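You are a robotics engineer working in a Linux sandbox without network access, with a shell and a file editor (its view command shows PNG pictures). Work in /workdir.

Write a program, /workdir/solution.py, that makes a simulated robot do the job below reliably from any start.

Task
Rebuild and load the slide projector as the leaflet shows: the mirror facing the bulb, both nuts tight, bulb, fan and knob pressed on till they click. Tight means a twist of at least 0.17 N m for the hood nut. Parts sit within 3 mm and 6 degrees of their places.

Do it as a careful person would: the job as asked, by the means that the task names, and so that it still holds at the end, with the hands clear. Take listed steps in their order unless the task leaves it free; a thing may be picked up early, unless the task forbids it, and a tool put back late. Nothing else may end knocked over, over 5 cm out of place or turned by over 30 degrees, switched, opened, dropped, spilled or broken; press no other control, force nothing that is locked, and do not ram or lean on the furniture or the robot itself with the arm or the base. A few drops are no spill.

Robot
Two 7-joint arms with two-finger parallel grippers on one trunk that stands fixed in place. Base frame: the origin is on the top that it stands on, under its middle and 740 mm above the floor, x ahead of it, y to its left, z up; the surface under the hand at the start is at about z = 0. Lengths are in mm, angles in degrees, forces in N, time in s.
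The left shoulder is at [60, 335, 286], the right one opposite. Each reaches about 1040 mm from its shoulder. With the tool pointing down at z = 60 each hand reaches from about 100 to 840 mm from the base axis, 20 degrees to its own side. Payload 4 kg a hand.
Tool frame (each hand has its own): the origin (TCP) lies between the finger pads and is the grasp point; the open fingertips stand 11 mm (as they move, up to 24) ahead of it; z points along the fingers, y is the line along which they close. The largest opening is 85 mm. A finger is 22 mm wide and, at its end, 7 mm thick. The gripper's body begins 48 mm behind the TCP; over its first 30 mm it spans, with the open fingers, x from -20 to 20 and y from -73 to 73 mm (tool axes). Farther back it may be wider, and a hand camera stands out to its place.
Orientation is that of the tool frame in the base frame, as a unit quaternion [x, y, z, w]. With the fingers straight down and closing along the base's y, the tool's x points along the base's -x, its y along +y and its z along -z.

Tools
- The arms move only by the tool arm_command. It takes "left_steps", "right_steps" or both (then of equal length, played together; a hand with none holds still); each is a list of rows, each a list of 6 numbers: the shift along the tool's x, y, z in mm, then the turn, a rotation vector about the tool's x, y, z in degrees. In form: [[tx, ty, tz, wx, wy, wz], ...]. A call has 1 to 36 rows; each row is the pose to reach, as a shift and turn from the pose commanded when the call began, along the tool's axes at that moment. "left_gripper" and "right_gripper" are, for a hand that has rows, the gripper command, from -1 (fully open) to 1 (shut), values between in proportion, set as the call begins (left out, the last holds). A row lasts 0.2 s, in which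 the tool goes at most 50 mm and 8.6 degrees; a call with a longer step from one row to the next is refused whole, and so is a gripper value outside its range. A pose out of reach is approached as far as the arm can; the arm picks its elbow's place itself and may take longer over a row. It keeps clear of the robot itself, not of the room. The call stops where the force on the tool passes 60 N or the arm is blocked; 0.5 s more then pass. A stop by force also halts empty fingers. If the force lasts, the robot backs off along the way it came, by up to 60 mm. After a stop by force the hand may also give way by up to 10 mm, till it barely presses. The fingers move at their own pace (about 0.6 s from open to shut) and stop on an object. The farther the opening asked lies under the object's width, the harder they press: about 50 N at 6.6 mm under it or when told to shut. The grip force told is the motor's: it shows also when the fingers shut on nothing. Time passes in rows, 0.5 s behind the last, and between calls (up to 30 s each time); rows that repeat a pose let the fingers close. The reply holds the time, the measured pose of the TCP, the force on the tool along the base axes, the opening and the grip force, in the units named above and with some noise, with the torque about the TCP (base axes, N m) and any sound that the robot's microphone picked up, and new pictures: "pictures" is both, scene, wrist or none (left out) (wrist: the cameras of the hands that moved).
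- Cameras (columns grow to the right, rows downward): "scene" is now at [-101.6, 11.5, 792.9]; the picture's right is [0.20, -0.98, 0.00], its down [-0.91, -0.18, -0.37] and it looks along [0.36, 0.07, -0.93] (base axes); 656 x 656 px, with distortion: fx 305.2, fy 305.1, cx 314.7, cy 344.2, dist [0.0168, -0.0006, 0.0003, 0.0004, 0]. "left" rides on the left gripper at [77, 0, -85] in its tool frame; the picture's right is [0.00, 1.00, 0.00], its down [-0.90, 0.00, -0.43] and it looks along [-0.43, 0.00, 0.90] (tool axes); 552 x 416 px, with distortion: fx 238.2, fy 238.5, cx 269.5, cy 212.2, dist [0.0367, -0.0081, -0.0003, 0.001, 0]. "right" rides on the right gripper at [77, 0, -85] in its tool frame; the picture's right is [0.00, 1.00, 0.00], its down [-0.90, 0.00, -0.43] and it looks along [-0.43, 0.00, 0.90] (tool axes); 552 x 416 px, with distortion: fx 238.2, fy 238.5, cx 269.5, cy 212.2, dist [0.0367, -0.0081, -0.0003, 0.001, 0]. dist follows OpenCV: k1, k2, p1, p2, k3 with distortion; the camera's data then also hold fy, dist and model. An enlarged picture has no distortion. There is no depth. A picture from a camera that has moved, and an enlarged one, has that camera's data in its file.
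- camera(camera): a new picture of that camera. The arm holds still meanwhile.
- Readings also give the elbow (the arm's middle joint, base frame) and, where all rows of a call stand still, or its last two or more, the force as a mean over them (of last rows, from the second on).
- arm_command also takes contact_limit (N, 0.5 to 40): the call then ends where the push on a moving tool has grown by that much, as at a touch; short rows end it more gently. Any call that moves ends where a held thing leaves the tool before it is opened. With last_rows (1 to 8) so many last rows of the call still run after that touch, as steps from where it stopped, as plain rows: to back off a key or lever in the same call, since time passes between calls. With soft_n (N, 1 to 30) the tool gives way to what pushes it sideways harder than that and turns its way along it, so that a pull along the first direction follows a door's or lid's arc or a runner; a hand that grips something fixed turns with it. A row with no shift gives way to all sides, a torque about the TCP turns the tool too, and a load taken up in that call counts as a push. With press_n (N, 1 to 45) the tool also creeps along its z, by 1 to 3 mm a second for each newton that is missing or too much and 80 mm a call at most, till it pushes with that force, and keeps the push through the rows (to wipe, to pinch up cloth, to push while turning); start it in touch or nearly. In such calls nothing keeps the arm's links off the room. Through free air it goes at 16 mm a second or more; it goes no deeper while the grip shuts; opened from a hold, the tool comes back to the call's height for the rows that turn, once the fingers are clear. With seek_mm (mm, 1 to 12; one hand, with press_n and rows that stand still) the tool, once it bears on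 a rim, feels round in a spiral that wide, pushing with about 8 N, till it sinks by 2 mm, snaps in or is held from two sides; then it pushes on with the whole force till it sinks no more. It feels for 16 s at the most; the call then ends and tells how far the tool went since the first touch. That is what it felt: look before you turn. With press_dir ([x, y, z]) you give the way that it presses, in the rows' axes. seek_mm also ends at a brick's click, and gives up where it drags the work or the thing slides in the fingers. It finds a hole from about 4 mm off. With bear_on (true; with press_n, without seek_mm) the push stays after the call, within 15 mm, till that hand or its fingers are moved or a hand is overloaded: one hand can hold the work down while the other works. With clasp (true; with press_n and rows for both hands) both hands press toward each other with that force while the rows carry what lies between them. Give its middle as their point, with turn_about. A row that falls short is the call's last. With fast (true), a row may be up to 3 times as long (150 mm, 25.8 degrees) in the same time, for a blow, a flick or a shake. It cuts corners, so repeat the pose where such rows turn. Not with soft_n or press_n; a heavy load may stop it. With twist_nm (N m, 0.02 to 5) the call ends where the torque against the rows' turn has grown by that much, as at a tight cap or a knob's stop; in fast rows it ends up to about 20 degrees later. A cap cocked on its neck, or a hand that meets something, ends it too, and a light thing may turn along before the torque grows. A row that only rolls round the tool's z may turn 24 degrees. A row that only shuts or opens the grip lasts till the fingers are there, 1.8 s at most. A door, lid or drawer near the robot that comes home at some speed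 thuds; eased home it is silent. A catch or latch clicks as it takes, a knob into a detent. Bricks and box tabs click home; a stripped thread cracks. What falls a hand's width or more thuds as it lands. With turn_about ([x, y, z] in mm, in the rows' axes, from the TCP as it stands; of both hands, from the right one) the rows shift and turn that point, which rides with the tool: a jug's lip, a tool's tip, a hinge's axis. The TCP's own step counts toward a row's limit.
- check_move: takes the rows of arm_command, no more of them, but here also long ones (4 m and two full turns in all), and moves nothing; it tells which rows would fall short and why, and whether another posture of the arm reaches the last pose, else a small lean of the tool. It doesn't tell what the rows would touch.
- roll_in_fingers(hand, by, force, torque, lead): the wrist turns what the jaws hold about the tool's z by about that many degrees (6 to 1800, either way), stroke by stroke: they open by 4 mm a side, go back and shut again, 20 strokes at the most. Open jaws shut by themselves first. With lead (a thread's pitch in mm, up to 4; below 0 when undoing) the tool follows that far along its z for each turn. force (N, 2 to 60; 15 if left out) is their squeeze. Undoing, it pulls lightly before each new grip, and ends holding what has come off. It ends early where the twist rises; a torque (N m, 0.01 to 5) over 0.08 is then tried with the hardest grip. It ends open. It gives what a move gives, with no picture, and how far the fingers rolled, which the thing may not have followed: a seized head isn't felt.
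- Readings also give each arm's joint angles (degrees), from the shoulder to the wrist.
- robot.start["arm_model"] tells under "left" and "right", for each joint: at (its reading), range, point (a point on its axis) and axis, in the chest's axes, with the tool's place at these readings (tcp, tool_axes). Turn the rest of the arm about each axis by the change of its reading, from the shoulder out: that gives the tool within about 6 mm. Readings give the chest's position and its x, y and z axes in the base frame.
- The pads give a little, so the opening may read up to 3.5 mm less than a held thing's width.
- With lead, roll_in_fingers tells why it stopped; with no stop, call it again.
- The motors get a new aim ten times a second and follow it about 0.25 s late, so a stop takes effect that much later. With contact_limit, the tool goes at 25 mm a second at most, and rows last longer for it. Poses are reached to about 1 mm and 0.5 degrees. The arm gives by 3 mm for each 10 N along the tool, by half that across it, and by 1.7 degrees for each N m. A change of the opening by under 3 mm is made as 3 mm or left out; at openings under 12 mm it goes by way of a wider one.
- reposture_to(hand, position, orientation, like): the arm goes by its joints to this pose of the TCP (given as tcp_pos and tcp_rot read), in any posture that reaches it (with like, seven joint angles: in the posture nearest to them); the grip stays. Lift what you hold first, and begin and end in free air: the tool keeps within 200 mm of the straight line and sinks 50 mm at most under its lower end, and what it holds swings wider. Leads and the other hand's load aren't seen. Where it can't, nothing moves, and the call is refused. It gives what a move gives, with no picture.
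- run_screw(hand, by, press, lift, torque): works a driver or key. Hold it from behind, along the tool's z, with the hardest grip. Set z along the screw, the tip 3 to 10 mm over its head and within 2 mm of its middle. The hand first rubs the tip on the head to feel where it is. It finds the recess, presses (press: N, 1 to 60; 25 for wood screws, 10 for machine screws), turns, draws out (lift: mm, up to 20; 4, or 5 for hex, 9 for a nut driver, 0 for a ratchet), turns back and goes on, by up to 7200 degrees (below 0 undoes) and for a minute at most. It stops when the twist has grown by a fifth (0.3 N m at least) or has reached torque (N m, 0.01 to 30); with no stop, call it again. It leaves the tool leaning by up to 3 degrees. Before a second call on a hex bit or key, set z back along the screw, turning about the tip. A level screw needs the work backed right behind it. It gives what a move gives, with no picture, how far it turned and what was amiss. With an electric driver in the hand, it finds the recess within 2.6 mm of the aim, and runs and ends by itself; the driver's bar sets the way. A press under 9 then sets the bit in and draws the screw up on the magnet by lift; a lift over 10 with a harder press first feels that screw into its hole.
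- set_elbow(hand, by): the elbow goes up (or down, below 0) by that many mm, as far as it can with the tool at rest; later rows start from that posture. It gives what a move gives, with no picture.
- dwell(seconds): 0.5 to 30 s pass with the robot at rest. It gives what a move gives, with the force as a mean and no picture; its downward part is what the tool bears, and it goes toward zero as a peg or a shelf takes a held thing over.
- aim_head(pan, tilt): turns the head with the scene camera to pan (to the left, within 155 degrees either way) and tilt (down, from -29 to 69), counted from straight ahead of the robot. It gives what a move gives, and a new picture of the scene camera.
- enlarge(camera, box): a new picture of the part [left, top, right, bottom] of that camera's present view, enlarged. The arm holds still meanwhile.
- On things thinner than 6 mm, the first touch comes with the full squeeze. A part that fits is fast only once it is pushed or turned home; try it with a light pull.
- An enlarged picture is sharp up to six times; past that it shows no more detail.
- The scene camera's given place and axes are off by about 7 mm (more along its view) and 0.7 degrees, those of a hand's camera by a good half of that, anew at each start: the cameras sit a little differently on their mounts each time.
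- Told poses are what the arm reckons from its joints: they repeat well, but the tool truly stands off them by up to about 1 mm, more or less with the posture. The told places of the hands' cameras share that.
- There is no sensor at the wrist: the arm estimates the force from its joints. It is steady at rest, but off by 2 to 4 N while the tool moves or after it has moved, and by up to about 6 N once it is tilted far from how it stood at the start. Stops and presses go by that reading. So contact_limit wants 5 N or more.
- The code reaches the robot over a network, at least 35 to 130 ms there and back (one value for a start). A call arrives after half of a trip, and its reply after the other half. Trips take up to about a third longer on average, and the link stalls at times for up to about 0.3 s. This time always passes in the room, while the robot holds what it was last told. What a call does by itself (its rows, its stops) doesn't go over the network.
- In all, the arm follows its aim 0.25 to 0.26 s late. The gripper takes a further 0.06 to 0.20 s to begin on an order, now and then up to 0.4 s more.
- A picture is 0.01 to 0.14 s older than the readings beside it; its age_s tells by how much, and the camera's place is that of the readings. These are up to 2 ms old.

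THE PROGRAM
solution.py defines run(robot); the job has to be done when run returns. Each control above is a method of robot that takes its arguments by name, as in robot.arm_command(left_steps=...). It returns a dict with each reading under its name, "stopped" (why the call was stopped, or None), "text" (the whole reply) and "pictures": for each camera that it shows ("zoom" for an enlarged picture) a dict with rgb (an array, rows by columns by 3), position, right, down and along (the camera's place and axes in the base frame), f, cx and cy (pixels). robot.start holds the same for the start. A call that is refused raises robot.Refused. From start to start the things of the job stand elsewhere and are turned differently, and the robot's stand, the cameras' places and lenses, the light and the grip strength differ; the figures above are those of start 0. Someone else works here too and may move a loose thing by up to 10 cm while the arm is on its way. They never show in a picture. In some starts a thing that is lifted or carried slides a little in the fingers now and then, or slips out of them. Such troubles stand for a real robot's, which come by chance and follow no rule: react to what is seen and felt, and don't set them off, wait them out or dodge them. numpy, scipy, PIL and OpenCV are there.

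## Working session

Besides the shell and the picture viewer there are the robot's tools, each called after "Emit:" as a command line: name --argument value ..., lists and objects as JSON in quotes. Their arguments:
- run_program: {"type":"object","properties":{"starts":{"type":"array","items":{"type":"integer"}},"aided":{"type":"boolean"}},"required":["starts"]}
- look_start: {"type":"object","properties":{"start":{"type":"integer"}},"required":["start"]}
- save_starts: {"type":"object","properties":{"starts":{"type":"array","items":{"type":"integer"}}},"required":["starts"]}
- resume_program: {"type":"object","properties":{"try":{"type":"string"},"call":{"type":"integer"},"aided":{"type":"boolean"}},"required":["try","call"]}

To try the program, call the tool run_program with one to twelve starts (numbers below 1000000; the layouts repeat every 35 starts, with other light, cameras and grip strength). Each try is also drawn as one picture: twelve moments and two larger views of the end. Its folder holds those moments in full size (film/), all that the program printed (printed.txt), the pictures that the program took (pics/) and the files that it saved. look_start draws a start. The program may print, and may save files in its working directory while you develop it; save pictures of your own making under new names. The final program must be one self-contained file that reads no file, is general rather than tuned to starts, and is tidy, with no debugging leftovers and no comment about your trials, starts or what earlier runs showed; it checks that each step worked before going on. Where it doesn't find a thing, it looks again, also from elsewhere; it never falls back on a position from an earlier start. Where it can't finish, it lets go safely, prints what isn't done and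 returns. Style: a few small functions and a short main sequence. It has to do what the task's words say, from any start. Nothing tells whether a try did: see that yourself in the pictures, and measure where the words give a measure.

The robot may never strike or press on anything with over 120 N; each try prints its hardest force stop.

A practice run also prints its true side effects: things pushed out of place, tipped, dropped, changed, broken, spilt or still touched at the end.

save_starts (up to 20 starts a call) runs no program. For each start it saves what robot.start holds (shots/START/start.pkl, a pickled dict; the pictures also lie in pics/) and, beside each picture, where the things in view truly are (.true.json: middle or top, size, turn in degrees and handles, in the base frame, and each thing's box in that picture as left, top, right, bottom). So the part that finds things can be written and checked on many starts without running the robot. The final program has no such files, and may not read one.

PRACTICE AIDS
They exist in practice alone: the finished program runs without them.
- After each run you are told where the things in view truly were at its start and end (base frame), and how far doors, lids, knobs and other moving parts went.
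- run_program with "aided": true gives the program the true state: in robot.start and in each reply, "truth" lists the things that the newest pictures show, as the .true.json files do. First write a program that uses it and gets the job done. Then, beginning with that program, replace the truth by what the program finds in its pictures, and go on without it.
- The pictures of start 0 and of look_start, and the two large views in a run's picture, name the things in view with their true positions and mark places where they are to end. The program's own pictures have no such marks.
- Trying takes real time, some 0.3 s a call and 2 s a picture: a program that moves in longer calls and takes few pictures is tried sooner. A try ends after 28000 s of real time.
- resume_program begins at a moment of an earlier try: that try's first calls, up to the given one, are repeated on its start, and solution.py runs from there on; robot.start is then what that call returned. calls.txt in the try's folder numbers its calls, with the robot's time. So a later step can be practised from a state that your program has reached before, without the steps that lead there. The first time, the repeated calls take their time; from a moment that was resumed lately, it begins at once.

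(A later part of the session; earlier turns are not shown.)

```bash
cd /workdir; cat src/e_arms.py src/g_main.py src/z_dev.py
```

```text
# ---------------------------------------------------------------- the arms

class Arm:
    """One arm, with its gripper and its camera."""

    def __init__(self, robot, name, side):
        self.robot, self.name, self.side, self.eye, self.mat = robot, name, side, CAMERA, None
        self.rest = at([300, 600 * side, 400], down(180 + 48 * side))
        self.clicks = 0
        self.read(robot.start)

    def read(self, reply):
        position, rotation, self.opening, self.angles = (
            np.array(reply[f'{self.name}_{key}']) for key in ('tcp_pos', 'tcp_rot', 'opening', 'joint angles'))
        self.pose, self.reply = shift(*position), reply
        self.pose[:3, :3] = Rotation.from_quat(rotation).as_matrix()
        self.clicks += any(line.startswith('heard') and ('snap' in line or 'click' in line) for line in reply['text'].splitlines())

    def call(self, control, **arguments):
        try:
            self.read(getattr(self.robot, control)(**arguments))
        except self.robot.Refused as refusal:
            raise Trouble(f'{control} was refused: {refusal}')

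    def reposture(self, pose):
        self.call('reposture_to', hand=self.name, position=pose[:3, 3].tolist(), like=joints(self.side, pose).clip(-170, 170).tolist(),
                  orientation=Rotation.from_matrix(pose[:3, :3]).as_quat().tolist())

    def rows(self, rows, opening=None, **options):
        """Play rows. Gives the reason if they were stopped."""
        if opening is not None:
            options[f'{self.name}_gripper'] = float(np.clip(1 - opening / 42.5, -1, 1))
        self.call('arm_command', **{f'{self.name}_steps': np.array(rows).tolist()}, **options)
        if 'left the tool' in str(self.reply['stopped']):
            raise Trouble('it slipped out of the fingers')
        return self.reply['stopped']

    def move(self, *poses, step=45, **options):
        """Go through poses on straight lines. Gives the reason if the arm stopped on the way."""
        path = [self.pose]
        for pose in poses:
            start, way = path[-1], untwist(inv(path[-1]) @ pose)
            count = int(max(norm(way[:3]) / step, norm(way[3:]) / 8)) + 1
            path += [start @ twist(way * (i + 1) / count) for i in range(count)]
        for i in range(1, len(path), 35):
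            rows = [untwist(inv(self.pose) @ pose) for pose in path[i:i + 35]]
            if self.rows(rows + rows[-1:], **options):
                return self.reply['stopped']
            if self.off(path[i:i + 35][-1]) > 8:
                return 'it fell short'

    def off(self, pose):
        """How far the tool is from pose, in mm or degrees."""
        return abs(untwist(inv(pose) @ self.pose)).max()

    def reach(self, *poses, **options):
        """Like move, where nothing should be in the way."""
        reason = self.move(*poses, **options)
        if reason:
            raise Trouble(f'the {self.name} arm did not get there: {reason}')

    def creep(self, *poses):
        """Like reach, slowly, among things."""
        self.reach(*poses, step=8, contact_limit=10)

    def feel(self, pose, force, step=2):
        """Go toward pose in one call, till the push has grown by force. Tells whether it did."""
        return self.move(pose, step=max(step, norm(pose[:3, 3] - self.pose[:3, 3]) / 34), contact_limit=force)

    def seek(self, way):
        """Feel round for the hole under a part that bears on a rim, and push it in along way."""
        self.rows([np.zeros(6)] * 2, press_n=11, seek_mm=4, press_dir=(way @ self.pose[:3, :3]).tolist())

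    def grip(self, opening):
        self.rows([np.zeros(6)] * 3, opening)

    def raise_elbow(self):
        sag = UPPER_ARM * np.diff(np.cos(np.radians([self.angles[1], joints(self.side, self.pose)[1]])))[0]
        if sag > 25:
            self.call('set_elbow', hand=self.name, by=float(sag - 4))

    def route(self, goal, relief, points, step):
        """Poses that take points of the hand straight up, then low over all things to goal, or as near above it as is clear."""
        def clear(T):
            return T[2, 3] + max(15 - relief.clearance(apply(T, points), 15), 0)

        ends = [at([*T[:2, 3], clear(T)], T) for T in (self.pose, goal)]
        angles = np.array([joints(self.side, T)[4:] for T in ends])
        angles[0, 2] += 360 * round((self.angles[6] - angles[0, 2]) / 360)
        x, y, z = (np.array(ends)[:, :3, 3] - shoulder(self.side)).T
        count = 3 * int(max(1.15 * norm(np.diff([x, y, z])) / step, np.ptp(angles, axis=0).max() / 7)) + 4
        angles = np.linspace(*angles.clip([-90, 12, -170], [90, 114, 170]), count)
        heading, radius, z = np.linspace(*np.c_[np.arctan2(y, x), np.hypot(x, y), z], count).T
        sweep = np.linspace(-.5, .5, count) * min(np.ptp(heading), 2.5)
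        radius = np.maximum(radius * np.cos(sweep[0]) / np.cos(sweep), np.minimum(radius, 330))
        places = np.c_[radius * np.cos(heading), radius * np.sin(heading), z] + shoulder(self.side)
        for _ in range(3):
            heights = maximum_filter1d([clear(tool_at(self.side, *pair)) for pair in zip(places, angles)], 7)
            places[:, 2] = np.minimum(np.maximum.accumulate(heights), np.maximum.accumulate(heights[::-1])[::-1])
        path = [tool_at(self.side, *pair) for pair in (*zip(places[::3], angles[::3]), (ends[1][:3, 3], angles[-1]))]
        return np.array_split([ends[0], *path], int(np.ptp(angles, axis=0).max() / 60) + 1)

    def swing(self, goal, relief, load=(), step=45, **options):
        """Follow the route to goal, piece by piece, since the elbow sinks aside as the wrist turns."""
        points = np.vstack([hand_points(int(max(self.opening, options.get('opening', 0)))), *load])
        for piece in self.route(goal, relief, points, step):
            self.raise_elbow()
            way = [self.pose, *piece]
            reason = self.move(*piece, step=step, **options)
            if reason:
                self.move(*way[max(np.argmin([self.off(pose) for pose in way]) - 1, 0)::-1], step=step)
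                raise Trouble(f'the {self.name} arm did not get there: {reason}')
        self.raise_elbow()

    def twisted(self, limit):
        """Whether the upper arm or the wrist has wound away from its usual posture by more than limit."""
        return abs(self.angles - joints(self.side, self.pose))[[2, 4, 5, 6]].max() > limit

    def park(self, relief):
        """Go to the resting place, into the usual posture; by the joints, from higher up, if there is no other way."""
        if self.off(self.rest) > 20:
            try:
                self.swing(self.rest, relief)
            except Trouble:
                self.move(at([*self.pose[:2, 3], 350], self.pose))
        if self.off(self.rest) > 20 or self.twisted(45):
            self.reposture(self.rest)

    def enlarge(self, box):
        return Picture(self.robot.enlarge(camera=self.name, box=[int(side) for side in box])['pictures']['zoom'], self)

    def look(self, points):
        """An enlarged picture that shows these points."""
        seen = apply(inv(self.pose @ self.eye), points)
        pixels = seen[:, :2] / np.maximum(seen[:, 2:], 1) * 238 + [270, 212]
        size = np.array([552, 416])
        half = size / 2 * np.clip((np.ptp(pixels, axis=0) / size).max() + .08, .25, .8)
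        middle = np.clip((pixels.min(0) + pixels.max(0)) / 2, half, size - half)
        return self.enlarge([*(middle - half), *(middle + half)])

    def strain(self, tool, opening, relief):
        """How awkward it is to lower the hand to this pose; infinite where it can't be done."""
        if abs(tool[2, 1]) > .6 or tool[2, 2] > -.35 or tool[2, 3] - abs(tool[2, 1]) * opening / 2 < 0:
            return np.inf
        own, hand = shoulder(self.side)[:2], np.linspace(*apply(tool, [[0, 0, -HAND], [0, 0, -90]])[:, :2], 10)
        links = np.r_[np.linspace(own, hand[0], 30), hand]
        room = min(norm(links - MAST, axis=1).min() - 85, norm(links - own * [1, -1], axis=1).min() - 155,
                   norm(hand - own, axis=1).min() - 120)
        if room < -25 or not 252 < norm(wrist(self.side, tool)) < 727:
            return np.inf
        points = apply(tool, hand_points(int(opening)))
        tight = sum(relief.clearance(points, margin) < -1.5 for margin in relief.MARGINS)
        if tight == len(relief.MARGINS):
            return np.inf
        raised = shift(z=max(60, 30 - relief.clearance(points, 15))) @ tool
        spans = [norm(wrist(self.side, T)) for T in (tool, raised)]
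        swivel, bend, roll = np.transpose([joints(self.side, T)[4:] for T in (tool, raised)])
        bent = (np.sin(np.radians(bend)) * np.cos(np.radians(swivel))).min()
        if max(spans) > 727 or bent < .1 or bend.max() > 114 or abs(roll).max() > 166:
            return np.inf
        lean = np.degrees(np.arccos(min(-tool[2, 2], 1)))
        return ((0, .5, 1.5, 4, 8)[tight] + lean / 40 + lean ** 2 / 900 + 12 * abs(tool[2, 1])
                + max(abs(roll[0]) - 100, 0) / 15 + abs(roll[0]) / 200 + 12 * max(.35 - bent, 0)
                + max(60 - room, 0) / 15 + max(-room, 0) / 2 + max(280 - min(spans), 0) / 30 + max(max(spans) - 680, 0) / 30)


# ---------------------------------------------------------------- the job

def rebuild(fitter):
    """The leaflet's steps, in their order."""
    table = fitter.table
    fitter.install(table.fan, table.bulb, table.mirror)
    fitter.review(table.mirror)
    fitter.install(*table.optics)
    fitter.review(*table.optics)
    fitter.install(table.hood, *table.nuts, table.knob, table.lens, table.magazine, *table.slides)
    fitter.review(table.lens, table.magazine, *table.slides)


def run(robot):
    fitter = Fitter(robot)
    try:
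        fitter.get_ready()
        rebuild(fitter)
    except Trouble as trouble:
        left = [part.name for part, seat in fitter.table.seats.items() if not seat.holds(part)]
        print(f'Stopped, as {trouble}. Not done: {", ".join(left)}.')
    fitter.stand_down()


# ---------------------------------------------------------------- dev harness
import pickle, time, traceback, os, re
np.set_printoptions(suppress=True, precision=2, linewidth=200)
_LOG = open('log.txt', 'w')
_N = {'calls': 0, 'pics': 0}


def _fmt(a):
    if isinstance(a, np.ndarray) and a.shape == (4, 4): return str(untwist(a).round(1))
    if isinstance(a, (float, np.floating)): return f'{a:.2f}'
    return str(a)


def log(*a, picture=None, pictures=(), shape=None, pose=None):
    tag = ''
    pictures = [picture] if picture is not None else pictures
    if len(pictures):
        _N['pics'] += 1
        os.makedirs('dbg', exist_ok=True)
        name = f"dbg/{_N['pics']:03d}_{a[0]}_{str(a[1]).replace(' ', '_')[:20] if isinstance(a[1], str) else ''}"
        ims = []
        for p in pictures:
            k = 1.5 if len(pictures) == 1 else 1
            im = cv2.resize(p.raw[..., ::-1], None, fx=k, fy=k, interpolation=cv2.INTER_CUBIC)
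            if shape is not None:
                pts, _ = outline(p, shape, p.view @ pose)
                for q in (p.pixels(apply(p.view @ pose, pts)) + .5) * k - .5:
                    cv2.circle(im, (int(q[0] * 16), int(q[1] * 16)), int(8 * k), (255, 0, 255), -1, cv2.LINE_AA, 4)
            ims.append(cv2.resize(im, (int(552 * k), int(416 * k))))
        ims += [0 * ims[0]] * (-len(ims) % 3 if len(ims) > 1 else 0)
        cv2.imwrite(name + '.jpg', np.vstack([np.hstack(ims[i:i + 3]) for i in range(0, len(ims), 3)]))
        pickle.dump(dict(pics=[(p.data, p.tool, p.arm.name, p.opening) for p in pictures], pose=pose, state=_state(_N['bench']), truth=_N.get('truth')), open(name + '.pkl', 'wb'))
        tag = f"[{_N['pics']}]"
    print(*map(_fmt, a), tag, file=_LOG, flush=True)


_init = Picture.__init__
def _init2(self, data, arm):
    _init(self, data, arm); self.raw = data['rgb']; self.data = data; self.opening = arm.opening
Picture.__init__ = _init2


class Spy:
    def __init__(self, robot, calls=0):
        self.robot, self.start, self.Refused = robot, robot.start, robot.Refused
        _N['calls'] = calls

    def __getattr__(self, name):
        def call(**k):
            _N['calls'] += 1
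            r = getattr(self.robot, name)(**k)
            if r.get('truth'): _N['truth'] = r['truth']
            if name != 'enlarge':
                h = k.get('hand') or ('left' if 'left_steps' in k else 'right')
                opts = {a: b for a, b in k.items() if not a.endswith('steps') and a not in ('hand', 'position', 'orientation', 'like')}
                rows = k.get(h + '_steps')
                extra = [l for l in r['text'].split('\n') if not re.match(r'(t|left_[\w ]+|right_[\w ]+|chest \w+|head pan, tilt):', l) and 'joints allow' not in l]
                print(f"   #{_N['calls']} t={r.get('t')} {name} {h} {len(rows) if rows else ''} {np.round(rows[-1], 1) if rows else ''} {opts or ''} -> {r.get(h + '_tcp_pos')} F{r.get(h + '_force')} o{r.get(h + '_opening')} q{np.round(r.get(h + '_joint angles', [])).astype(int)} {extra or ''}", file=_LOG, flush=True)
            return r
        return call


_NAMES = {'rear condenser': 'condenser', 'front condenser': 'condenser', 'rear nut': 'nut', 'front nut': 'nut', 'heat filter': 'filter', 'lens': 'projection', 'hood': 'lamp hood', 'bulb': 'projector bulb', 'magazine': 'slide magazine'}
def truth(part, arm):
    key = _NAMES.get(part.name, part.name.replace(' slide', ' photo'))
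    mid = apply(part.pose, (part.shape.corners.min(0) + part.shape.corners.max(0)) / 2)
    c = [t for t in _N.get('truth') or [] if key in t['name']]
    if c:
        t = min(c, key=lambda t: norm(mid - t['centre']))
        log('truth', 'err(tool)', (t['centre'] - mid) @ arm.pose[:3, :3], 'tilt', t.get('tilt'), 'mine', np.degrees(np.arccos(np.clip(part.pose[2, 2], -1, 1))))


def _things(table):
    return [*table.loose, *table.optics, *table.slides]


def _state(bench):
    t = bench.table
    return dict(things={x.name: (getattr(x.base, 'name', None), x.local) for x in _things(t)}, low=getattr(t, 'low', None), high=getattr(t, 'high', None),
                arms={a.name: (a.eye, a.mat, a.pose) for a in bench.arms}, calls=_N['calls'], v2=True, fast=[x.name for x in _things(t) if x.fast])


def checkpoint(bench, label):
    pickle.dump(_state(bench), open(f'state_{label}.pkl', 'wb'))
    log('==== checkpoint', label, 'call', _N['calls'], 'cpu', time.process_time())


def restore(bench, state):
    t = bench.table
    by = {x.name: x for x in (*_things(t), *bench.arms)}
    for name, (base, local) in state['things'].items():
        by[name].base, by[name].local, by[name].fast = by.get(base), local, name in state['fast']
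    for a in bench.arms:
        a.eye, a.mat = state['arms'][a.name][:2]
    t.low, t.high = state['low'], state['high']
    t.mat = union(patch(25, 25, 'mat').moved(shift(*corner + [25, 25, -1])) for corner in grid(t.low - 10, t.high - 20, 50).reshape(-1, 3))
    _N['calls'] = state['calls']
```

```bash
cd /workdir; cat src/f_job.py
```

```text
# ---------------------------------------------------------------- looking

NUDGES = [shift(*nudge) for nudge in [(0, 0), *3.6 * circle(6), *2 * circle(6)[:, ::-1]]]


class Lookout:
    """The two arms, moving their cameras over the table."""

    def __init__(self, robot):
        self.arms, self.table = (Arm(robot, 'left', 1), Arm(robot, 'right', -1)), Table()

    def load(self, arm):
        return [thing for thing in self.table.known() if thing.base is arm]

    def go(self, arm, goal, **options):
        """Swing one arm to goal, or as near above it as is clear, with the other one out of its way."""
        relief = self.table.relief(self.arms)
        for each in self.arms:
            if each is not arm or arm.twisted(110) and not self.load(arm):
                each.park(relief)
        load = [apply(part.local, np.r_[part.shape.corners, part.shape.scatter(600)[0]]) for part in self.load(arm)]
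        arm.swing(goal, relief, load, min([45] + [part.pace for part in self.load(arm)]), **options)

    def survey(self):
        """Pictures of the whole table from both hands, from slightly different places each time."""
        pictures = []
        for arm in self.arms:
            own = []
            for x, y, yaw in ((380, 450, 90), (380, 30, 90), (330, 200, 0)):
                tool = down(180 + yaw * arm.side, 9)
                eye = [x, y * arm.side, 500] + RANDOM.uniform(-25, 25, 3) * [1, 1, 0]
                self.go(arm, at(eye - apply(tool, CAMERA[:3, 3]), tool), opening=85)
                own += [arm.enlarge([left, 0, left + 331, 250]) for left in (0, 221)]
            if arm.mat is None:
                arm.mat = mat_tone(own)
            pictures += own
        return pictures

    def views(self, arm, point, distance, turns, tilts, relief):
        """Reachable poses from which the camera sees point above the fingers, each with its strain."""
        way, found = point - shoulder(arm.side), []
        for turned, tilt in itertools.product(turns, tilts):
            tool = down(np.degrees(np.arctan2(way[1], way[0])) + 180 + turned, tilt)
            tool = at(point - apply(tool @ CAMERA, [0, -.34 * distance, .94 * distance]), tool)
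            strain = arm.strain(tool, 85, relief)
            if strain < np.inf and relief.clearance(apply(tool, hand_points(85)), 15) > 15:
                sight = np.linspace(point, apply(tool, CAMERA[:3, 3]), 60)[5:]
                found.append((strain + 5 * (relief.clearance(sight, 0) < 0), tool))
        return found

    def look_round(self, point, distance, but=()):
        """Pictures of what lies round a point, from three sides."""
        relief = self.table.relief([*self.arms, *but])
        choices = {arm: self.views(arm, point, distance, range(-120, 121, 30), (-30, -15, 0, 15, 30), relief) for arm in self.arms}
        arm = max(choices, key=lambda arm: sum(strain < 6 for strain, _ in choices[arm]) + len(choices[arm]) / 9 + 6 * (arm.off(arm.rest) > 20))
        if len(choices[arm]) < 3:
            return self.look_round(point, distance + 50, but) if distance < 420 else self.survey()
        pictures, seen = [], [np.array([0, 0, -9])]
        for _ in range(3):
            _, tool = max(choices[arm], key=lambda view: min(.7, *(norm(view[1][:3, 2] - way) for way in seen))
                          - view[0] / 25 - arm.off(view[1]) / 1000)
            self.go(arm, tool, opening=85)
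            pictures.append(arm.enlarge([104, 0, 435, 250]))
            seen.append(tool[:3, 2])
        return pictures

    def calibrate(self, arm):
        """Find how the camera sits on its hand, from views all round the projector's body. Tells whether that worked."""
        body, pictures, relief = self.table.body, [], self.table.relief([])
        for turned, distance, tilt in ((-100, 400, 10), (-100, 250, -10), (0, 330, 25), (0, 250, 0), (100, 250, 10), (100, 400, -10)):
            views = self.views(arm, apply(body.pose, [0, 0, 50]), distance, [turned], [tilt, -tilt, tilt + 15, tilt - 15], relief)
            for _, tool in views[:1]:
                self.go(arm, tool)
                pictures.append(arm.enlarge([104, 0, 435, 250]))
        share, eye, pose = best(fit_camera(body.pose @ flip, pictures) for flip in EITHER_WAY)
        log('calibrate', arm.name, len(pictures), share, untwist(inv(CAMERA) @ eye), pose)  #dev
        if share > .45 and len(pictures) > 2:
            arm.eye = eye
            body.put(pose)
        return arm.eye is eye

    def get_ready(self):
        """Calibrate the cameras and find all things."""
        table = self.table
        for arm in self.arms:
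            arm.reposture(arm.rest)
        for _ in range(3):
            pictures = self.survey()
            table.measure_mat(pictures)
            for thing in (table.body, table.leaflet):
                thing.put(table.find(thing, pictures)[1])
            if all(self.calibrate(arm) for arm in self.arms[::-1]):
                break
        else:
            raise Trouble('the projector is not clearly seen')
        table.take_stock(pictures, table.loose[1:])
        for thing in table.loose:
            if thing.local is None:
                self.locate(thing, pictures, needed=bool(thing.grips) or thing in table.racks)
        for thing in (table.mirror, table.hood):
            self.locate(thing, trust=0)

    def locate(self, thing, overview=None, trust=TRUST, needed=True):
        """Find a thing anew, by a close look where it should be or where a look at the whole table shows it."""
        aim = None if thing.local is None else thing.middle
        for least in (.8, .7, .7, .6, .5):
            pictures = self.look_round(aim, 230 + np.ptp(thing.shape.corners) / 2, [thing]) if aim is not None else overview or self.survey()
            merit, pose = self.table.find(thing, pictures, bool(thing.grips))
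            seen, overview = apply(pose, thing.shape.corners.mean(0)), None
            away = np.inf if aim is None else norm(seen - aim)
            log('locate', thing.name, merit, away, pose, pictures=pictures, shape=thing.shape, pose=pose)  #dev
            if away < 90 and self.table.accept(thing, merit, pose, pictures, least, trust):
                return
            aim = seen if merit > .55 or merit > .3 and away > 15 else None
        if needed:
            raise Trouble(f'the {thing.name} is not to be seen', thing)

    def refit(self, thing, picture):
        """Correct the pose of a thing by a picture from close by."""
        self.table.expect([picture], [thing])
        shape = self.table.figure(thing)
        merit, pose = best(judge(shape, nudge @ thing.pose, [picture], [4, 4, .5, .1, .1, 6], (6, 4, 3, 2, 1.5, 1)) for nudge in NUDGES[:7])
        log('refit', thing.name, merit, pose[:3, 3] - thing.pose[:3, 3], untwist(pose @ inv(thing.pose))[3:], picture=picture, shape=shape, pose=pose)  #dev
        if merit < .5:
            raise Trouble(f'the {thing.name} is not where it was', thing)
        thing.put(pose)

    def pin(self, thing, pictures):
        """Correct the pose of the body, the magazine or a rack by close pictures, first with all that is joined to it."""
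        root = thing.base or thing
        self.table.expect(pictures, [root])
        start, figure = at([*root.pose[:2, 3], 0], root.pose), self.table.figure(root)
        fits = [level(figure, start @ nudge, pictures) for nudge in NUDGES]
        merit, pose = best((share - norm((pose - start)[:3, 3]) / 30, pose) for share, pose in fits)
        log('there', root.name, merit, untwist(inv(start) @ pose)[[0, 1, 2, 5]])  #dev
        if merit < .25:
            raise Trouble(f'the {root.name} is not where it was', root)
        root.put(pose)
        if thing.base:
            thing.local = min(self.table.seats[thing].local @ EITHER_WAY, key=lambda way: norm(way - thing.local))
        for picture in pictures:
            picture.expect([other.shape.moved(other.pose) for other in self.table.known() if other is not thing])
        share, pose = level(thing.shape, thing.pose, pictures)
        log('pin', thing.name, share, untwist(inv(thing.pose) @ pose)[[0, 1, 2, 5]], pictures=pictures, shape=thing.shape, pose=pose)  #dev
        thing.put(pose, thing.base)

    def sight(self, arm, grip, part, base=None):
        """See how the part sits in the fingers, where it may have slid or turned, and where base stands."""
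        if not grip.holds(arm.opening):
            raise Trouble('it slipped out of the fingers')
        picture = arm.enlarge([117, 105, 422, 335])
        self.table.expect([picture], [part])
        merit, pose = fit_held(part, arm.pose @ shift(z=fingertip(grip.width) - 5), picture)
        log('held', part.name, merit, untwist(inv(arm.pose) @ pose @ inv(part.local)), picture=picture, shape=part.shape, pose=pose)  #dev
        if merit < .42:
            raise Trouble('it does not show in the fingers')
        part.put(pose, arm)
        truth(part, arm)  #dev
        if base:
            self.pin(base, [picture])

    def inspect(self, arm, part):
        """See that a part just let go is in its seat."""
        self.go(arm, shift(z=40) @ arm.pose)
        picture = arm.enlarge([117, 80, 422, 310])
        self.table.expect([picture], [part])
        merit, pose = judge(part.shape, part.pose, [picture], [1, 1, 1, .5, .5, .5], (2, 1.5, 1, .7))
        log('inspect', part.name, merit, (pose - part.pose)[:3, 3], picture=picture, shape=part.shape, pose=pose)  #dev
        truth(part, arm)  #dev
        if merit < .5:
            raise Trouble(f'the {part.name} does not show in its place', self.table.body)


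def fit_held(part, pads, picture):
    """The merit and the pose of the best match for a part between the pads, looking farther afield if need be."""
    def fit(x, z, turned):
        start = twist([x, 0, z, 0, turned, 0]) @ held
        step, _, share = align(part.shape, [picture], lambda step, picture: picture.view @ pads @ twist(step) @ start,
                               [1.5, .5, 1.5, 1, 3, 1], (2, 1.5, 1, .7))
        pose, change = pads @ twist(step) @ start, untwist(twist(step) @ start @ inv(held))
        return share + likeness(part.shape, pose[None], [picture], 300, True)[0] / 2 - norm(change / np.repeat([80, 250], 3)), pose

    held = inv(pads) @ part.pose
    fits = [fit(*-pads[2, [0, 2]] * slid, turned) for slid in (0, 2.5, 5, 8, 11) for turned in (0, 6, -6, 13, -13)]
    if best(fits)[0] < .85:
        fits += [(merit - .12, pose) for merit, pose in itertools.starmap(fit, RANDOM.normal(size=(200, 3)) * [6, 6, 18])]
    return best(fits)


def fit_camera(pose, pictures):
    """The share of edges found, the camera's pose on its hand and the body's pose that explain pictures of the body."""
    eye = CAMERA
    for shape, reaches in ((BASE + FITTINGS, (20, 14, 10, 7, 5, 3)), (FITTINGS, (3, 2, 1.5, 1.2, 1.2))):
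        x, _, share = align(shape, pictures, lambda x, picture: inv(picture.tool @ eye @ twist(x[:6])) @ pose @ twist([*x[6:9], 0, 0, x[9]]),
                            [3, 3, 10, .5, .5, .5, 10, 10, 1, 3], reaches)
        eye, pose = eye @ twist(x[:6]), pose @ twist([*x[6:9], 0, 0, x[9]])
    return share, eye, pose


# ---------------------------------------------------------------- taking and placing

DETOUR = 5


class Fitter(Lookout):
    """The two arms, putting parts in their seats."""

    def __init__(self, robot):
        super().__init__(robot)
        self.misses, self.source = Counter(), None

    def strains(self, part, pose, relief, spare):
        """For each arm, grip and spin, the strain of holding the part at pose with the fingers open by spare."""
        return np.array([[[arm.strain(pose @ spin @ grip.tool, grip.opening(spare), relief) for spin in part.spins]
                          for grip in part.grips] for arm in self.arms])

    def plan(self, part):
        """The first leg of a part's easiest way to its seat: the arm, the grip, the seat to go to and the part's spin at both ends."""
        relief, seats = self.table.relief([part]), [self.table.seats[part]]
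        costs = np.array([[grip.cost + 3 * self.misses[arm, grip] for grip in part.grips] for arm in self.arms])
        first = self.strains(part, part.pose, relief, WIDE) + costs[..., None]
        onward = self.strains(part, seats[0].pose(seats[0].short), relief, LOOSE)[None]
        if (first.min(2) + onward[0].min(2)).min() > DETOUR + 5:
            seats += self.table.stops(part, relief)
            there = np.array([self.strains(part, stop.pose(), relief, WIDE) for stop in seats[1:]]).reshape(-1, *first.shape)
            for _ in range(3):
                further = (there.min(3) + costs + onward.min((0, 3))).min((1, 2))
                onward = np.r_[onward[:1], there + DETOUR + further[:, None, None, None]]
        total = first.min(2) + onward.min(3)
        seat, arm, grip = np.unravel_index(total.argmin(), total.shape)
        log('plan', part.name, total.min(), first[arm, grip].min(), self.arms[arm].name, grip, seat and (getattr(seats[seat].base, 'name', ''), untwist(seats[seat].pose()).round()))  #dev
        if total.min() == np.inf:
            raise Trouble(f'the {part.name} is out of reach', self.table.body)
        return (self.arms[arm], part.grips[grip], seats[seat],
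                part.spins[first[arm, grip].argmin()], part.spins[onward[seat, arm, grip].argmin()])

    def take(self, arm, grip, part, spin):
        """Look closely at a part, and pick it up."""
        self.go(arm, part.pose @ spin @ grip.tool @ shift(z=-100), opening=grip.opening(WIDE))
        root = part.base if part.base in self.table.racks else part
        self.refit(root, arm.look(apply(root.pose, self.table.figure(root).corners)))
        tool = part.pose @ spin @ grip.tool
        start = tool @ shift(*tool[2, :3] * [25, 0, 25])
        self.go(arm, start)
        arm.creep(start)
        if arm.feel(tool, 8, 5) and arm.off(tool) > 3:
            raise Trouble(f'the fingers met something beside the {part.name}', root)
        arm.grip(0)
        if not grip.holds(arm.opening):
            raise Trouble(f'the {part.name} is not in the fingers', root)
        seat, base, pose = self.table.seats[part], part.base, part.pose
        held, self.source = inv(arm.pose) @ pose @ spin, arm.pose
        part.base, part.local = arm, shift(y=-(held @ grip.tool)[1, 3]) @ held
        if arm.feel((shift(*seat.way * (seat.depth + 4)) if base is seat.base else shift(z=30)) @ arm.pose, 14, 3):
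            arm.move(self.source)
            self.let_go(arm, part, grip.opening(LOOSE), pose, base)
            raise Trouble(f'the {part.name} is stuck', self.table.body)

    def insert(self, arm, grip, part, seat, spin):
        """Bring the held part to a seat by sight and lead it in, feeling round where it lands on a rim."""
        def tool(gap):
            return seat.pose(gap) @ spin @ inv(part.local)

        entry, clicks = seat.depth + 4, arm.clicks
        self.go(arm, shift(z=35) @ tool(entry))
        self.sight(arm, grip, part, seat.base)
        for _ in range(3):
            turned = norm(untwist(grip.tool @ part.local)[3:])
            if turned > 10 and arm.strain(tool(seat.short), grip.opening(LOOSE), self.table.relief([part])) == np.inf:
                raise Trouble('it has turned too far in the fingers')
            arm.creep(shift(z=10) @ tool(entry))
            self.sight(arm, grip, part, seat.base)
            arm.creep(tool(entry))
            arm.feel(tool(seat.short - seat.force), seat.force)
            if seat.gap(part.pose) > seat.entered - 1:
                arm.seek(-seat.way)
            gap, part.fast = seat.gap(part.pose), seat.clicks and arm.clicks > clicks
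            log('gap', part.name, gap, (inv(seat.pose()) @ part.pose)[:3, 3], part.fast)  #dev
            entered = seat.short - 7 < gap < seat.entered and norm((part.pose - seat.pose(gap))[:3, 3]) < 6
            if part.fast or entered or arm.feel(shift(*seat.way * (entry - gap)) @ arm.pose, 14, 5):
                return self.let_go(arm, part, grip.opening(LOOSE), seat.landing(gap), seat.base)
        raise Trouble(f'the {part.name} does not go in', *filter(None, [seat.base]))

    def let_go(self, arm, part, opening, pose, base=None):
        part.put(pose, base)
        arm.grip(opening)
        arm.reach(shift(z=30) @ arm.pose, step=8)

    def carry(self, part):
        """Take a part to its seat, or to a stop on its way there."""
        arm, grip, seat, spin, last_spin = self.plan(part)
        self.misses[arm, grip] += 1
        self.take(arm, grip, part, spin)
        self.insert(arm, grip, part, seat, last_spin)
        self.misses[arm, grip] -= 1
        if seat.base is None:
            self.locate(part)
        elif seat.holds(part) and not part.fast:
            self.inspect(arm, part)

    def easiest(self, part, ways):
        """The arm and the pose of its tool for the least awkward of these grips on a part."""
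        relief = self.table.relief([part])
        options = [(arm.strain(part.pose @ grip.tool, grip.opening(WIDE), relief) + (arm.off(arm.rest) < 20), arm, part.pose @ grip.tool)
                   for arm in self.arms for grip in ways]
        strain, arm, tool = min(options, key=lambda option: option[0])
        if strain == np.inf:
            raise Trouble(f'the {part.name} is out of reach', self.table.body)
        return arm, tool

    def press(self, part):
        """Push a part home with shut fingers, harder each time till it clicks or is there."""
        seat, top = self.table.seats[part], part.shape.corners[:, 2].max()
        arm, tool = self.easiest(part, grips(0, 5, (top, top + 22), (0, 15, -15, 90, -90), range(0, 360, 30)))
        before, clicks, start = seat.gap(part.pose), arm.clicks, shift(*seat.way * 16) @ tool
        self.go(arm, start, opening=0)
        arm.creep(start)
        for force, step in ((16, 2), (30, 2), (40, 5)) if seat.clicks else ((16 if seat.upright else 8, 2),):
            arm.feel(shift(*seat.way * -(before + force)) @ tool, force, step)
            gap = before + (arm.pose - tool)[:3, 3] @ seat.way
            log('press', force, gap, arm.clicks - clicks)  #dev
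            if arm.clicks > clicks:
                break
        part.fast = seat.clicks and (arm.clicks > clicks or abs(gap) < 2)
        part.put(seat.pose(gap * (gap > 2 and not part.fast)), seat.base)
        arm.reach(start, shift(z=15) @ start, step=10)
        if gap < -5 or not seat.holds(part):
            raise Trouble(f'the {part.name} does not go home', self.table.body)

    def tighten(self, nut):
        """Run a nut down its stud till it is tight."""
        seat = self.table.seats[nut]
        arm, tool = self.easiest(nut, grips(24.5, 11, (4.5, 30), [0], range(0, 360, 15)))
        self.go(arm, shift(z=15) @ tool, opening=34)
        arm.creep(shift(z=15) @ tool, tool)
        for _ in range(5):
            arm.call('roll_in_fingers', hand=arm.name, by=1800, force=15, torque=.24, lead=1)
            if arm.reply['stopped']:
                break
        gap = seat.gap(nut.pose) + (arm.pose - tool)[2, 3]
        log('tighten', gap, arm.reply['stopped'])  #dev
        nut.fast = 'torque asked' in str(arm.reply['stopped']) and gap < 3
        nut.put(seat.pose(0 if nut.fast else max(gap, 0)), seat.base)
        arm.reach(shift(z=30) @ arm.pose, step=8)
        if not nut.fast:
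            raise Trouble(f'the {nut.name} is not tight')

    def free_hands(self):
        """Set down what a hand still holds where it came from, and raise both hands."""
        for arm in self.arms:
            for part in self.load(arm):
                if arm.opening > 1:
                    with suppress(Trouble):
                        self.go(arm, self.source)
                    with suppress(Trouble):
                        arm.feel(at([*arm.pose[:2, 3], 0], arm.pose), 8)
                part.put(shift(z=-self.table.relief([part]).clearance(apply(part.pose, part.shape.corners), 0)) @ part.pose)
            if arm.off(arm.rest) > 20:
                arm.grip(min(max(arm.opening + 7, 12.5), 85))
                arm.move(shift(z=np.clip(220 - arm.pose[2, 3], 1, 150)) @ arm.pose, step=15)

    def install(self, *parts):
        for part in parts:
            self.bring_home(part)

    def bring_home(self, part, doubtful=()):
        """Bring a part into its seat for good, looking again and trying anew after each mishap."""
        seat, pressed = self.table.seats[part], False
        for _ in range(20):
            try:
                if doubtful:
                    self.free_hands()
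                    for thing in dict.fromkeys(doubtful):
                        self.locate(thing)
                    doubtful = ()
                if seat.holds(part):
                    return
                if part.base is not seat.base or pressed:
                    pressed = False
                    self.carry(part)
                elif seat.screws:
                    self.tighten(part)
                else:
                    pressed = True
                    self.press(part)
            except Trouble as trouble:
                print(f'{part.name}: {trouble}')
                log('trouble', part.name, trouble, [thing.name for thing in trouble.things])  #dev
                doubtful = *trouble.things, part
        raise Trouble(f'the {part.name} is not in its place')

    def review(self, *parts):
        """Look over parts that were put in, and put right what has come out or stands the wrong way round."""
        for _ in range(2):
            pictures = self.look_round(np.mean([part.middle for part in parts], 0), 280)
            with suppress(Trouble):
                self.pin(self.table.body, pictures)
            doubtful = [part for part in parts if not self.table.confirm(part, pictures)]
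            log('review', [part.name for part in doubtful], pictures=pictures)  #dev
            if not doubtful:
                return
            for part in doubtful:
                self.bring_home(part, [self.table.body, part])

    def stand_down(self):
        with suppress(Trouble):
            self.free_hands()
        for arm in self.arms:
            with suppress(Trouble):
                arm.park(self.table.relief(self.arms))
```

```bash
cd /workdir; cat t12.py; echo ------; cat t19.py; echo ------; cat t20.py; echo -----; cat devv.py; cat sm errs
```

```text
from devv import *
exec(open('src/f_job.py').read())
R=[]
HOOKS['plan']=lambda n,tot,first,arm,grip,seat: R.append(f'{n[:6]}:{tot:.1f}{arm[0]}{grip}'+('*' if seat else ''))
class Rob: start={f'{h}_{k}':v for h in('left','right') for k,v in dict(tcp_pos=[0,0,0],tcp_rot=[0,0,0,1],force=[0,0,0],opening=85).items()}|{'text':'','left_joint angles':[0]*7,'right_joint angles':[0]*7}
def layout(s):
    b=Fitter(Rob); t=b.table; by={x.name:x for x in (*t.loose,*t.optics,*t.slides)}
    for n,(ba,l) in pickle.load(open(f'tmp/lay{s}.pkl','rb')).items(): by[n].base,by[n].local=by.get(ba),l
    t.leaflet.put(pickle.load(open(f'tmp/layout{s}.pkl','rb'))['leaflet'][1])
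    t.low,t.high=np.array([-50,-550]),np.array([730,690])
    for a in b.arms: a.pose=a.rest
    m=t.optics[0]
    if m.pose[1,0]>0: m.local=m.local@turn(z=180)
    return b,t
def route(b,part):
    t=b.table; seat=t.seats[part]
    try:
        for _ in range(5):
            arm,grip,s,s0,s1=b.plan(part); part.put(s.pose(),s.base)
            if s is seat: break
    except Trouble: pass
    part.put(seat.pose(),seat.base)
if __name__=='__main__':
  for s in map(int,sys.argv[1:]):
    b,t=layout(s); R.clear(); t0=time.process_time()
    relief=Relief(union(x.shape.moved(x.pose) for x in (t.trunk,t.body,t.leaflet)))
    nv=[sum(bool(b.views(arm,apply(t.body.pose,[0,0,50]),d,[tu],[ti,-ti,ti+15,ti-15],relief)) for tu,d,ti in ((-100, 400, 10), (-100, 250, -10), (0, 330, 25), (0, 250, 0), (100, 250, 10), (100, 400, -10))) for arm in b.arms]
    for part,seat in t.seats.items():
        route(b,part)
        try:
            top=part.shape.corners[:,2].max()
            if seat.screws: b.easiest(part, grips(24.5, 11, (4.5, 30), [0], range(0, 360, 15)))
            else: b.easiest(part,grips(0, 5, (top, top + 22), (0, 15, -15, 90, -90), range(0, 360, 30)))
        except Trouble: R.append('NOPRESS')
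    print(s,nv,*R,round(time.process_time()-t0),flush=True)
------
# offline: general find on drop pictures
from devv import *
import re,os
HOOKS['marks']=lambda n,r: r.any() and print('    marks',r.round(2))
NAMES={'rear condenser':'condenser','front condenser':'condenser','rear nut':'nut','heat filter':'filter','lens':'projection','hood':'lamp hood','bulb':'projector bulb','magazine':'slide magazine'}
ORDER='mirror rear_condenser heat_filter front_condenser fan bulb rear_nut knob lens white_slide blue_slide yellow_slide green_slide magazine hood'.split()
for s in sys.argv[1].split(','):
    found={}; ims=[]
    for n in ORDER:
        f=f'runs/021_start{s}/drop_{n}.pkl'
        if not os.path.exists(f): continue
        P,W,by,d=drop(f); part=by[n.replace('_',' ')]
        for k,v in found.items(): by[k].put(v)
        t0=time.process_time(); m,pose=W.find(part,P,True); dt=time.process_time()-t0
        part.put(d['before']@(ALONG_X if n=='lens' else np.eye(4)))
        part.put(shift(z=-W.relief([part]).clearance(apply(part.pose,part.shape.corners),0))@part.pose)
        if m>.5: W.settle(part,pose,P,True); found[part.name]=pose=part.pose
        key=NAMES.get(part.name,part.name.replace(' slide',' photo')); mid=apply(pose,(part.shape.corners.min(0)+part.shape.corners.max(0))/2)
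        tr=min([x for x in d['truth'] if key in x['name']] or [dict(centre=[0,0,0])],key=lambda x:norm(mid-x['centre']))
        print(s,n,f'{m:.2f} {dt:.1f}s',mid.round(),(mid-tr['centre']).round(1),'tilt',round(np.degrees(np.arccos(pose[2,2]))),tr.get('tilt'),getattr(part.base,'name',''),flush=True)
        p=max(P,key=lambda p:-abs(p.pixels(apply(p.view,mid))-[276,208]).max()); im=draw(p,[(part.shape,pose)],2); c=(p.pixels(apply(p.view,mid))*2).astype(int).clip(150,[950,680])
        ims.append(im[c[1]-150:c[1]+150,c[0]-150:c[0]+150])
    mont(ims,f'tmp/m{s}.jpg',5)
------
# offline stock taking with the new code
from devv import *
exec(open('src/f_job.py').read())
R=[]
HOOKS['match']=lambda n,m,p: R.append((n,m,p))
KEY={'body':'slide projector','hood':'lamp hood','slide rack':'rack','optics rack':'rack','magazine':'slide magazine','fan':'fan','lens':'projection','bulb':'projector bulb','rear nut':'nut','front nut':'nut','knob':'knob','cradle':'cradle','stand':'stand','leaflet':'leaflet'}
for s in map(int,sys.argv[1:]):
    arms,P,tr=load(s); W=Table(); R.clear(); t0=time.process_time()
    S=[p for p in P if p.name=='survey']; W.measure_mat(S); m,pose=W.find(W.body,S); W.body.put(pose)
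    for h,A in arms.items():
        B=[p for p in P if p.name=='body' and p.arm is A]
        sh,A.eye,pose=max((fit_camera(W.body.pose@f,B) for f in EITHER_WAY),key=lambda f:f[0]); W.body.put(pose)
    W.take_stock(S,W.loose[1:])
    out=[]
    for n,mm,p in R:
        th=[x for x in W.loose if x.name==n][0]; mid=apply(p,(th.shape.corners.min(0)+th.shape.corners.max(0))/2)
        c=[norm(mid[:2]-t['centre'][:2]) for t in tr if KEY[n] in t['name'] and 'centre' in t]
        out.append(f'{n[:7]}:{mm:.2f}/{min(c) if c else -1:.0f}')
    out.append(str(untwist(W.leaflet.pose).round()))
    print(s,len(S),W.low,W.high,f'body {m:.2f} {sh:.2f}',*out,f'{time.process_time()-t0:.0f}s',flush=True)
    pickle.dump({x.name:(getattr(x.base,'name',None),x.local) for x in (*W.loose,*W.optics,*W.slides)},open(f'tmp/lay{s}.pkl','wb'))
-----
import pickle,sys,time,glob
sys.path.insert(0,'/workdir')
np=__import__('numpy'); np.set_printoptions(suppress=True,precision=2,linewidth=200)
HOOKS={}
def log(*a,**k):
    if a[0] in HOOKS: HOOKS[a[0]](*a[1:],**k)
def truth(*a): pass
for f in sorted(glob.glob('/workdir/src/[a-f]_*.py')): exec(compile(open(f).read(),f,'exec'))
from mont import mont
CAMERA = shift(77, 0, -85) @ turn(y=-25.55) @ turn(z=90)
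class FakeArm:
    def __init__(s,h): s.hand=h; s.eye=CAMERA.copy(); s.opening=85
def load(s):
    V,tr=pickle.load(open(f'/workdir/runs/01{0 if s<2 else 1}_start{s}/views.pkl','rb'))
    arms={h:FakeArm(h) for h in ('left','right')}; P=[]; truth={}
    for v in V:
        for t in v[5] or []: truth[(t['name'],tuple(t['centre']))]=t
        if v[1]=='scene': continue
        A=arms[v[1]]; A.pose=v[2]; p=Picture(v[4],A); p.name=v[0]; p.raw=v[4]; P.append(p)
    for A in arms.values(): A.mat=mat_tone([p for p in P if p.arm is A and p.name=='survey'])
    for t in tr['start']: truth[(t['name'],tuple(t['centre']))]=t
    return arms,P,list(truth.values())
def draw(p,items,scale=1):
    im=cv2.resize(p.raw['rgb'][...,::-1],None,fx=scale,fy=scale,interpolation=cv2.INTER_CUBIC)
    for shape,T in items:
        if T is None: continue
        pts,_=outline(p,shape,p.view@T)
        for q in (p.pixels(apply(p.view@T,pts))+.5)*scale-.5: cv2.circle(im,(int(q[0]*16),int(q[1]*16)),8,(0,255,0),-1,cv2.LINE_AA,4)
    return im
def dbg(f):
    d=pickle.load(open(f,'rb')); A=FakeArm('x'); A.eye,A.mat,A.opening,A.pose=d['eye'],d['mat'],d['opening'],d['tool']
    p=Picture(d['data'],A); p.raw=d['data']; W=Table(); st=d['state']
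    by={x.name:x for x in (*W.loose,*W.optics,*W.slides)}
    for h,v in st['arms'].items(): by[h]=FakeArm(h); by[h].pose=v[2]
    for n,(b,l) in st['things'].items(): by[n].base,by[n].local=by.get(b),l
    W.low,W.high=st['low'],st['high']; W.mat=union(patch(25, 25, 'mat').moved(shift(*corner + [25, 25, -1])) for corner in grid(W.low - 10, W.high - 20, 50).reshape(-1, 3))
    return p,W,d['pose'],by
def world(st):
    W=Table(); by={x.name:x for x in (*W.loose,*W.optics,*W.slides)}
    for h,v in st['arms'].items(): by[h]=FakeArm(h); by[h].eye,by[h].mat,by[h].pose=v
    for n,(b,l) in st['things'].items(): by[n].base,by[n].local=by.get(b),(l@ALONG_X if n=='lens' and l is not None and 'v2' not in st else l)
    W.low,W.high=st['low'],st['high']; W.mat=union(patch(25, 25, 'mat').moved(shift(*corner + [25, 25, -1])) for corner in grid(W.low - 10, W.high - 20, 50).reshape(-1, 3))
    return W,by
def drop(f):
    d=pickle.load(open(f,'rb')); W,by=world(d['state']); P=[]
    for data,tool,h,op in d['pics']:
        A=by[h]; A.pose,A.opening=tool,op; p=Picture(data,A); p.raw=data; P.append(p)
    return P,W,by,d
#!/usr/bin/env python3
# sm RUN.. : one line per start
import sys,re,glob
for pat in sys.argv[1:]:
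  for d in sorted(glob.glob(f'/workdir/runs/{pat}*'),key=lambda s:int(s.split('start')[1])):
    cur=''
    for l in open(d+'/log.txt'):
        w=l.split()
        if not w: continue
        if w[0]=='plan': m=re.search(r'(\S+) \S+ (left|right) (\d+) (.)',l); cur+=f' {w[1][:4]}:{m[2][0]}{m[3]}'+('*' if m[4]=='(' else '')
        elif w[0]=='gap': cur+=' g'+re.search(r' (-?\d+\.\d)\d ',l)[1]+'!'*('True' in l)
        elif w[0]=='press': cur+=f' p{w[1]}:{w[2][:-1]}'+'!'*int(w[3])
        elif w[0]=='tighten': cur+=f' T{w[1][:-1]}'
        elif w[0]=='locate': cur+=' L'+re.search(r' (-?\d+\.\d\d) ',l)[1]
        elif w[0]=='DROP': cur+=' DROP'
        elif w[0]=='review': cur+=' REV'+l[7:l.index(']')+1]
        elif w[0]=='inspect': cur+=' i'+re.search(r' (-?\d+\.\d\d) ',l)[1]
        elif 'Error' in l or w[0]=='trouble': cur+=' <<'+l.replace('trouble ','').strip()[:90]+'>>'
        elif w[0]=='====': cur+=f' #{w[-3]}|'
    print(d.split('/')[-1],cur)
#!/usr/bin/env python3
# errs RUN.. : held errors per part
import sys,re,glob,collections,numpy as np
D=collections.defaultdict(list); big=[]
for pat in sys.argv[1:]:
  for d in sorted(glob.glob(f'/workdir/runs/{pat}*')):
    prev=None
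    for l in open(d+'/log.txt'):
        if l.startswith(('held','inspect')): prev=l
        elif l.startswith('truth') and prev:
            e=np.array(re.search(r'\[(.*?)\]',l)[1].split(),float); w=prev.split(); k=w[0]+' '+(w[2] if w[2] in('slide','nut','condenser') else w[1])
            D[k].append(e)
            if np.linalg.norm(e)>2.8: big.append((d.split('/')[-1],k,re.findall(r'\[(\d+)\]',prev)[-1],e.tolist(),re.search(r' (-?\d+\.\d\d) ',prev)[1]))
            prev=None
for k,v in sorted(D.items()): v=np.array(v); print(f'{k:20s} n={len(v):3d} median',np.median(v,0).round(1),'p80',np.percentile(np.linalg.norm(v,axis=1),80).round(1),'max',np.linalg.norm(v,axis=1).max().round(1))
for b in big: print(*b)
```

```bash
cd /workdir; export OMP_NUM_THREADS=1; (time python3 t20.py 0 1 2 3 4 5) > tmp/a.txt 2>&1 & (time python3 t20.py 6 7 8 9 10 11) > tmp/b.txt 2>&1; wait; cat tmp/a.txt tmp/b.txt
```

```text
0 16 [ -60 -550] [740 690] body 1.14 0.73 leaflet:0.95/-1 hood:1.21/1 slide r:1.04/-1 optics :1.11/-1 magazin:1.23/1 stand:1.37/-1 rear nu:1.28/-1 fan:1.14/3 cradle:1.14/-1 front n:1.06/-1 lens:1.03/1 bulb:0.93/3 knob:0.86/1 [504.  77.   0.  -0.   0.   1.] 64s
1 16 [ -60 -550] [730 700] body 0.90 0.76 leaflet:0.95/-1 hood:1.10/1 slide r:1.21/-1 optics :1.07/-1 magazin:1.24/1 rear nu:1.45/-1 stand:1.40/-1 bulb:1.29/2 front n:1.28/-1 cradle:1.15/-1 lens:1.14/0 knob:1.01/-1 fan:0.80/1 [499.  46.   0.   0.  -0.  -1.] 63s
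2 12 [ -60 -640] [730 590] body 1.11 0.68 leaflet:0.88/-1 hood:1.12/1 slide r:1.10/-1 optics :1.17/-1 magazin:1.01/1 stand:1.44/-1 bulb:1.26/2 front n:1.26/-1 cradle:1.17/-1 rear nu:1.15/-1 lens:1.05/1 knob:1.02/-1 fan:1.02/1 [526. -48.  -0.   0.   0.  -0.] 49s
3 12 [ -60 -500] [740 740] body 1.02 0.71 leaflet:0.84/-1 hood:1.11/2 slide r:1.19/-1 optics :0.99/-1 magazin:1.19/2 stand:1.41/-1 cradle:1.29/-1 lens:1.23/1 bulb:1.18/2 rear nu:1.18/-1 front n:1.00/-1 fan:0.98/1 knob:0.92/-1 [524. 109.   0.  -0.  -0.  -0.] 48s
4 12 [ -70 -550] [740 700] body 0.95 0.71 leaflet:0.92/-1 hood:1.23/1 slide r:1.08/-1 optics :1.11/-1 magazin:1.23/1 stand:1.37/-1 cradle:1.21/-1 bulb:1.19/2 rear nu:1.17/-1 front n:1.06/-1 knob:1.03/-1 fan:1.01/0 lens:0.93/2 [520.  41.  -0.   0.  -0.  -0.] 50s
5 12 [ -60 -540] [730 700] body 1.14 0.73 leaflet:0.94/-1 hood:1.02/2 slide r:1.04/-1 optics :1.08/-1 magazin:1.25/1 stand:1.22/-1 cradle:1.17/-1 rear nu:1.12/-1 bulb:1.10/2 front n:1.04/-1 lens:1.03/1 fan:0.87/2 knob:0.81/-1 [526.  50.   0.   0.  -0.   0.] 50s

real	5m28.695s
user	5m23.119s
sys	0m2.286s
6 12 [ -60 -640] [740 590] body 0.93 0.73 leaflet:1.06/-1 hood:0.77/3 slide r:1.08/-1 optics :0.93/-1 magazin:1.21/2 stand:1.28/-1 bulb:1.20/2 cradle:1.19/-1 front n:1.17/-1 lens:1.13/1 rear nu:1.03/-1 knob:0.97/-1 fan:0.94/2 [519. -39.   0.   0.   0.  -1.] 52s
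7 12 [ -70 -440] [730 750] body 1.07 0.71 leaflet:0.86/-1 hood:1.00/1 slide r:1.15/-1 optics :1.08/-1 magazin:1.28/1 stand:1.40/-1 bulb:1.20/2 cradle:1.17/-1 rear nu:1.14/-1 lens:1.04/1 fan:1.04/1 front n:0.98/-1 knob:0.95/1 [520. 156.   0.   0.  -0.  -1.] 49s
8 12 [ -50 -450] [730 750] body 0.98 0.70 leaflet:0.93/-1 hood:0.91/3 slide r:1.14/-1 optics :0.97/-1 magazin:1.23/1 stand:1.23/-1 rear nu:1.23/178 cradle:1.23/-1 front n:1.10/0 lens:1.05/1 fan:1.01/0 knob:0.99/4 bulb:0.82/4 [508. 127.   0.   0.  -0.   3.] 48s
9 12 [ -50 -550] [730 680] body 1.10 0.68 leaflet:0.97/-1 hood:1.04/2 slide r:1.06/-1 optics :1.10/-1 magazin:1.16/1 stand:1.35/-1 bulb:1.32/2 cradle:1.22/-1 rear nu:1.10/-1 knob:1.05/-1 front n:1.03/-1 lens:0.95/1 fan:0.88/0 [507.  49.   0.  -0.   0.  -1.] 49s
10 12 [ -60 -540] [730 690] body 1.25 0.70 leaflet:0.95/-1 hood:1.04/3 slide r:1.02/-1 optics :0.98/-1 magazin:1.17/1 stand:1.31/-1 rear nu:1.12/-1 bulb:1.10/1 fan:1.09/0 cradle:1.08/-1 knob:1.04/-1 front n:0.97/-1 lens:0.76/2 [521.  20.   0.   0.  -0.  -1.] 50s
11 12 [ -70 -540] [730 690] body 0.99 0.63 leaflet:0.90/-1 hood:1.12/1 slide r:1.06/-1 optics :1.07/-1 magazin:0.97/4 bulb:1.36/1 stand:1.35/-1 fan:1.26/1 lens:1.17/0 rear nu:1.07/-1 cradle:1.03/-1 knob:0.89/-1 front n:0.76/-1 [525.  51.   0.   0.  -0.   0.] 49s

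real	5m1.318s
user	4m56.796s
sys	0m1.918s
```

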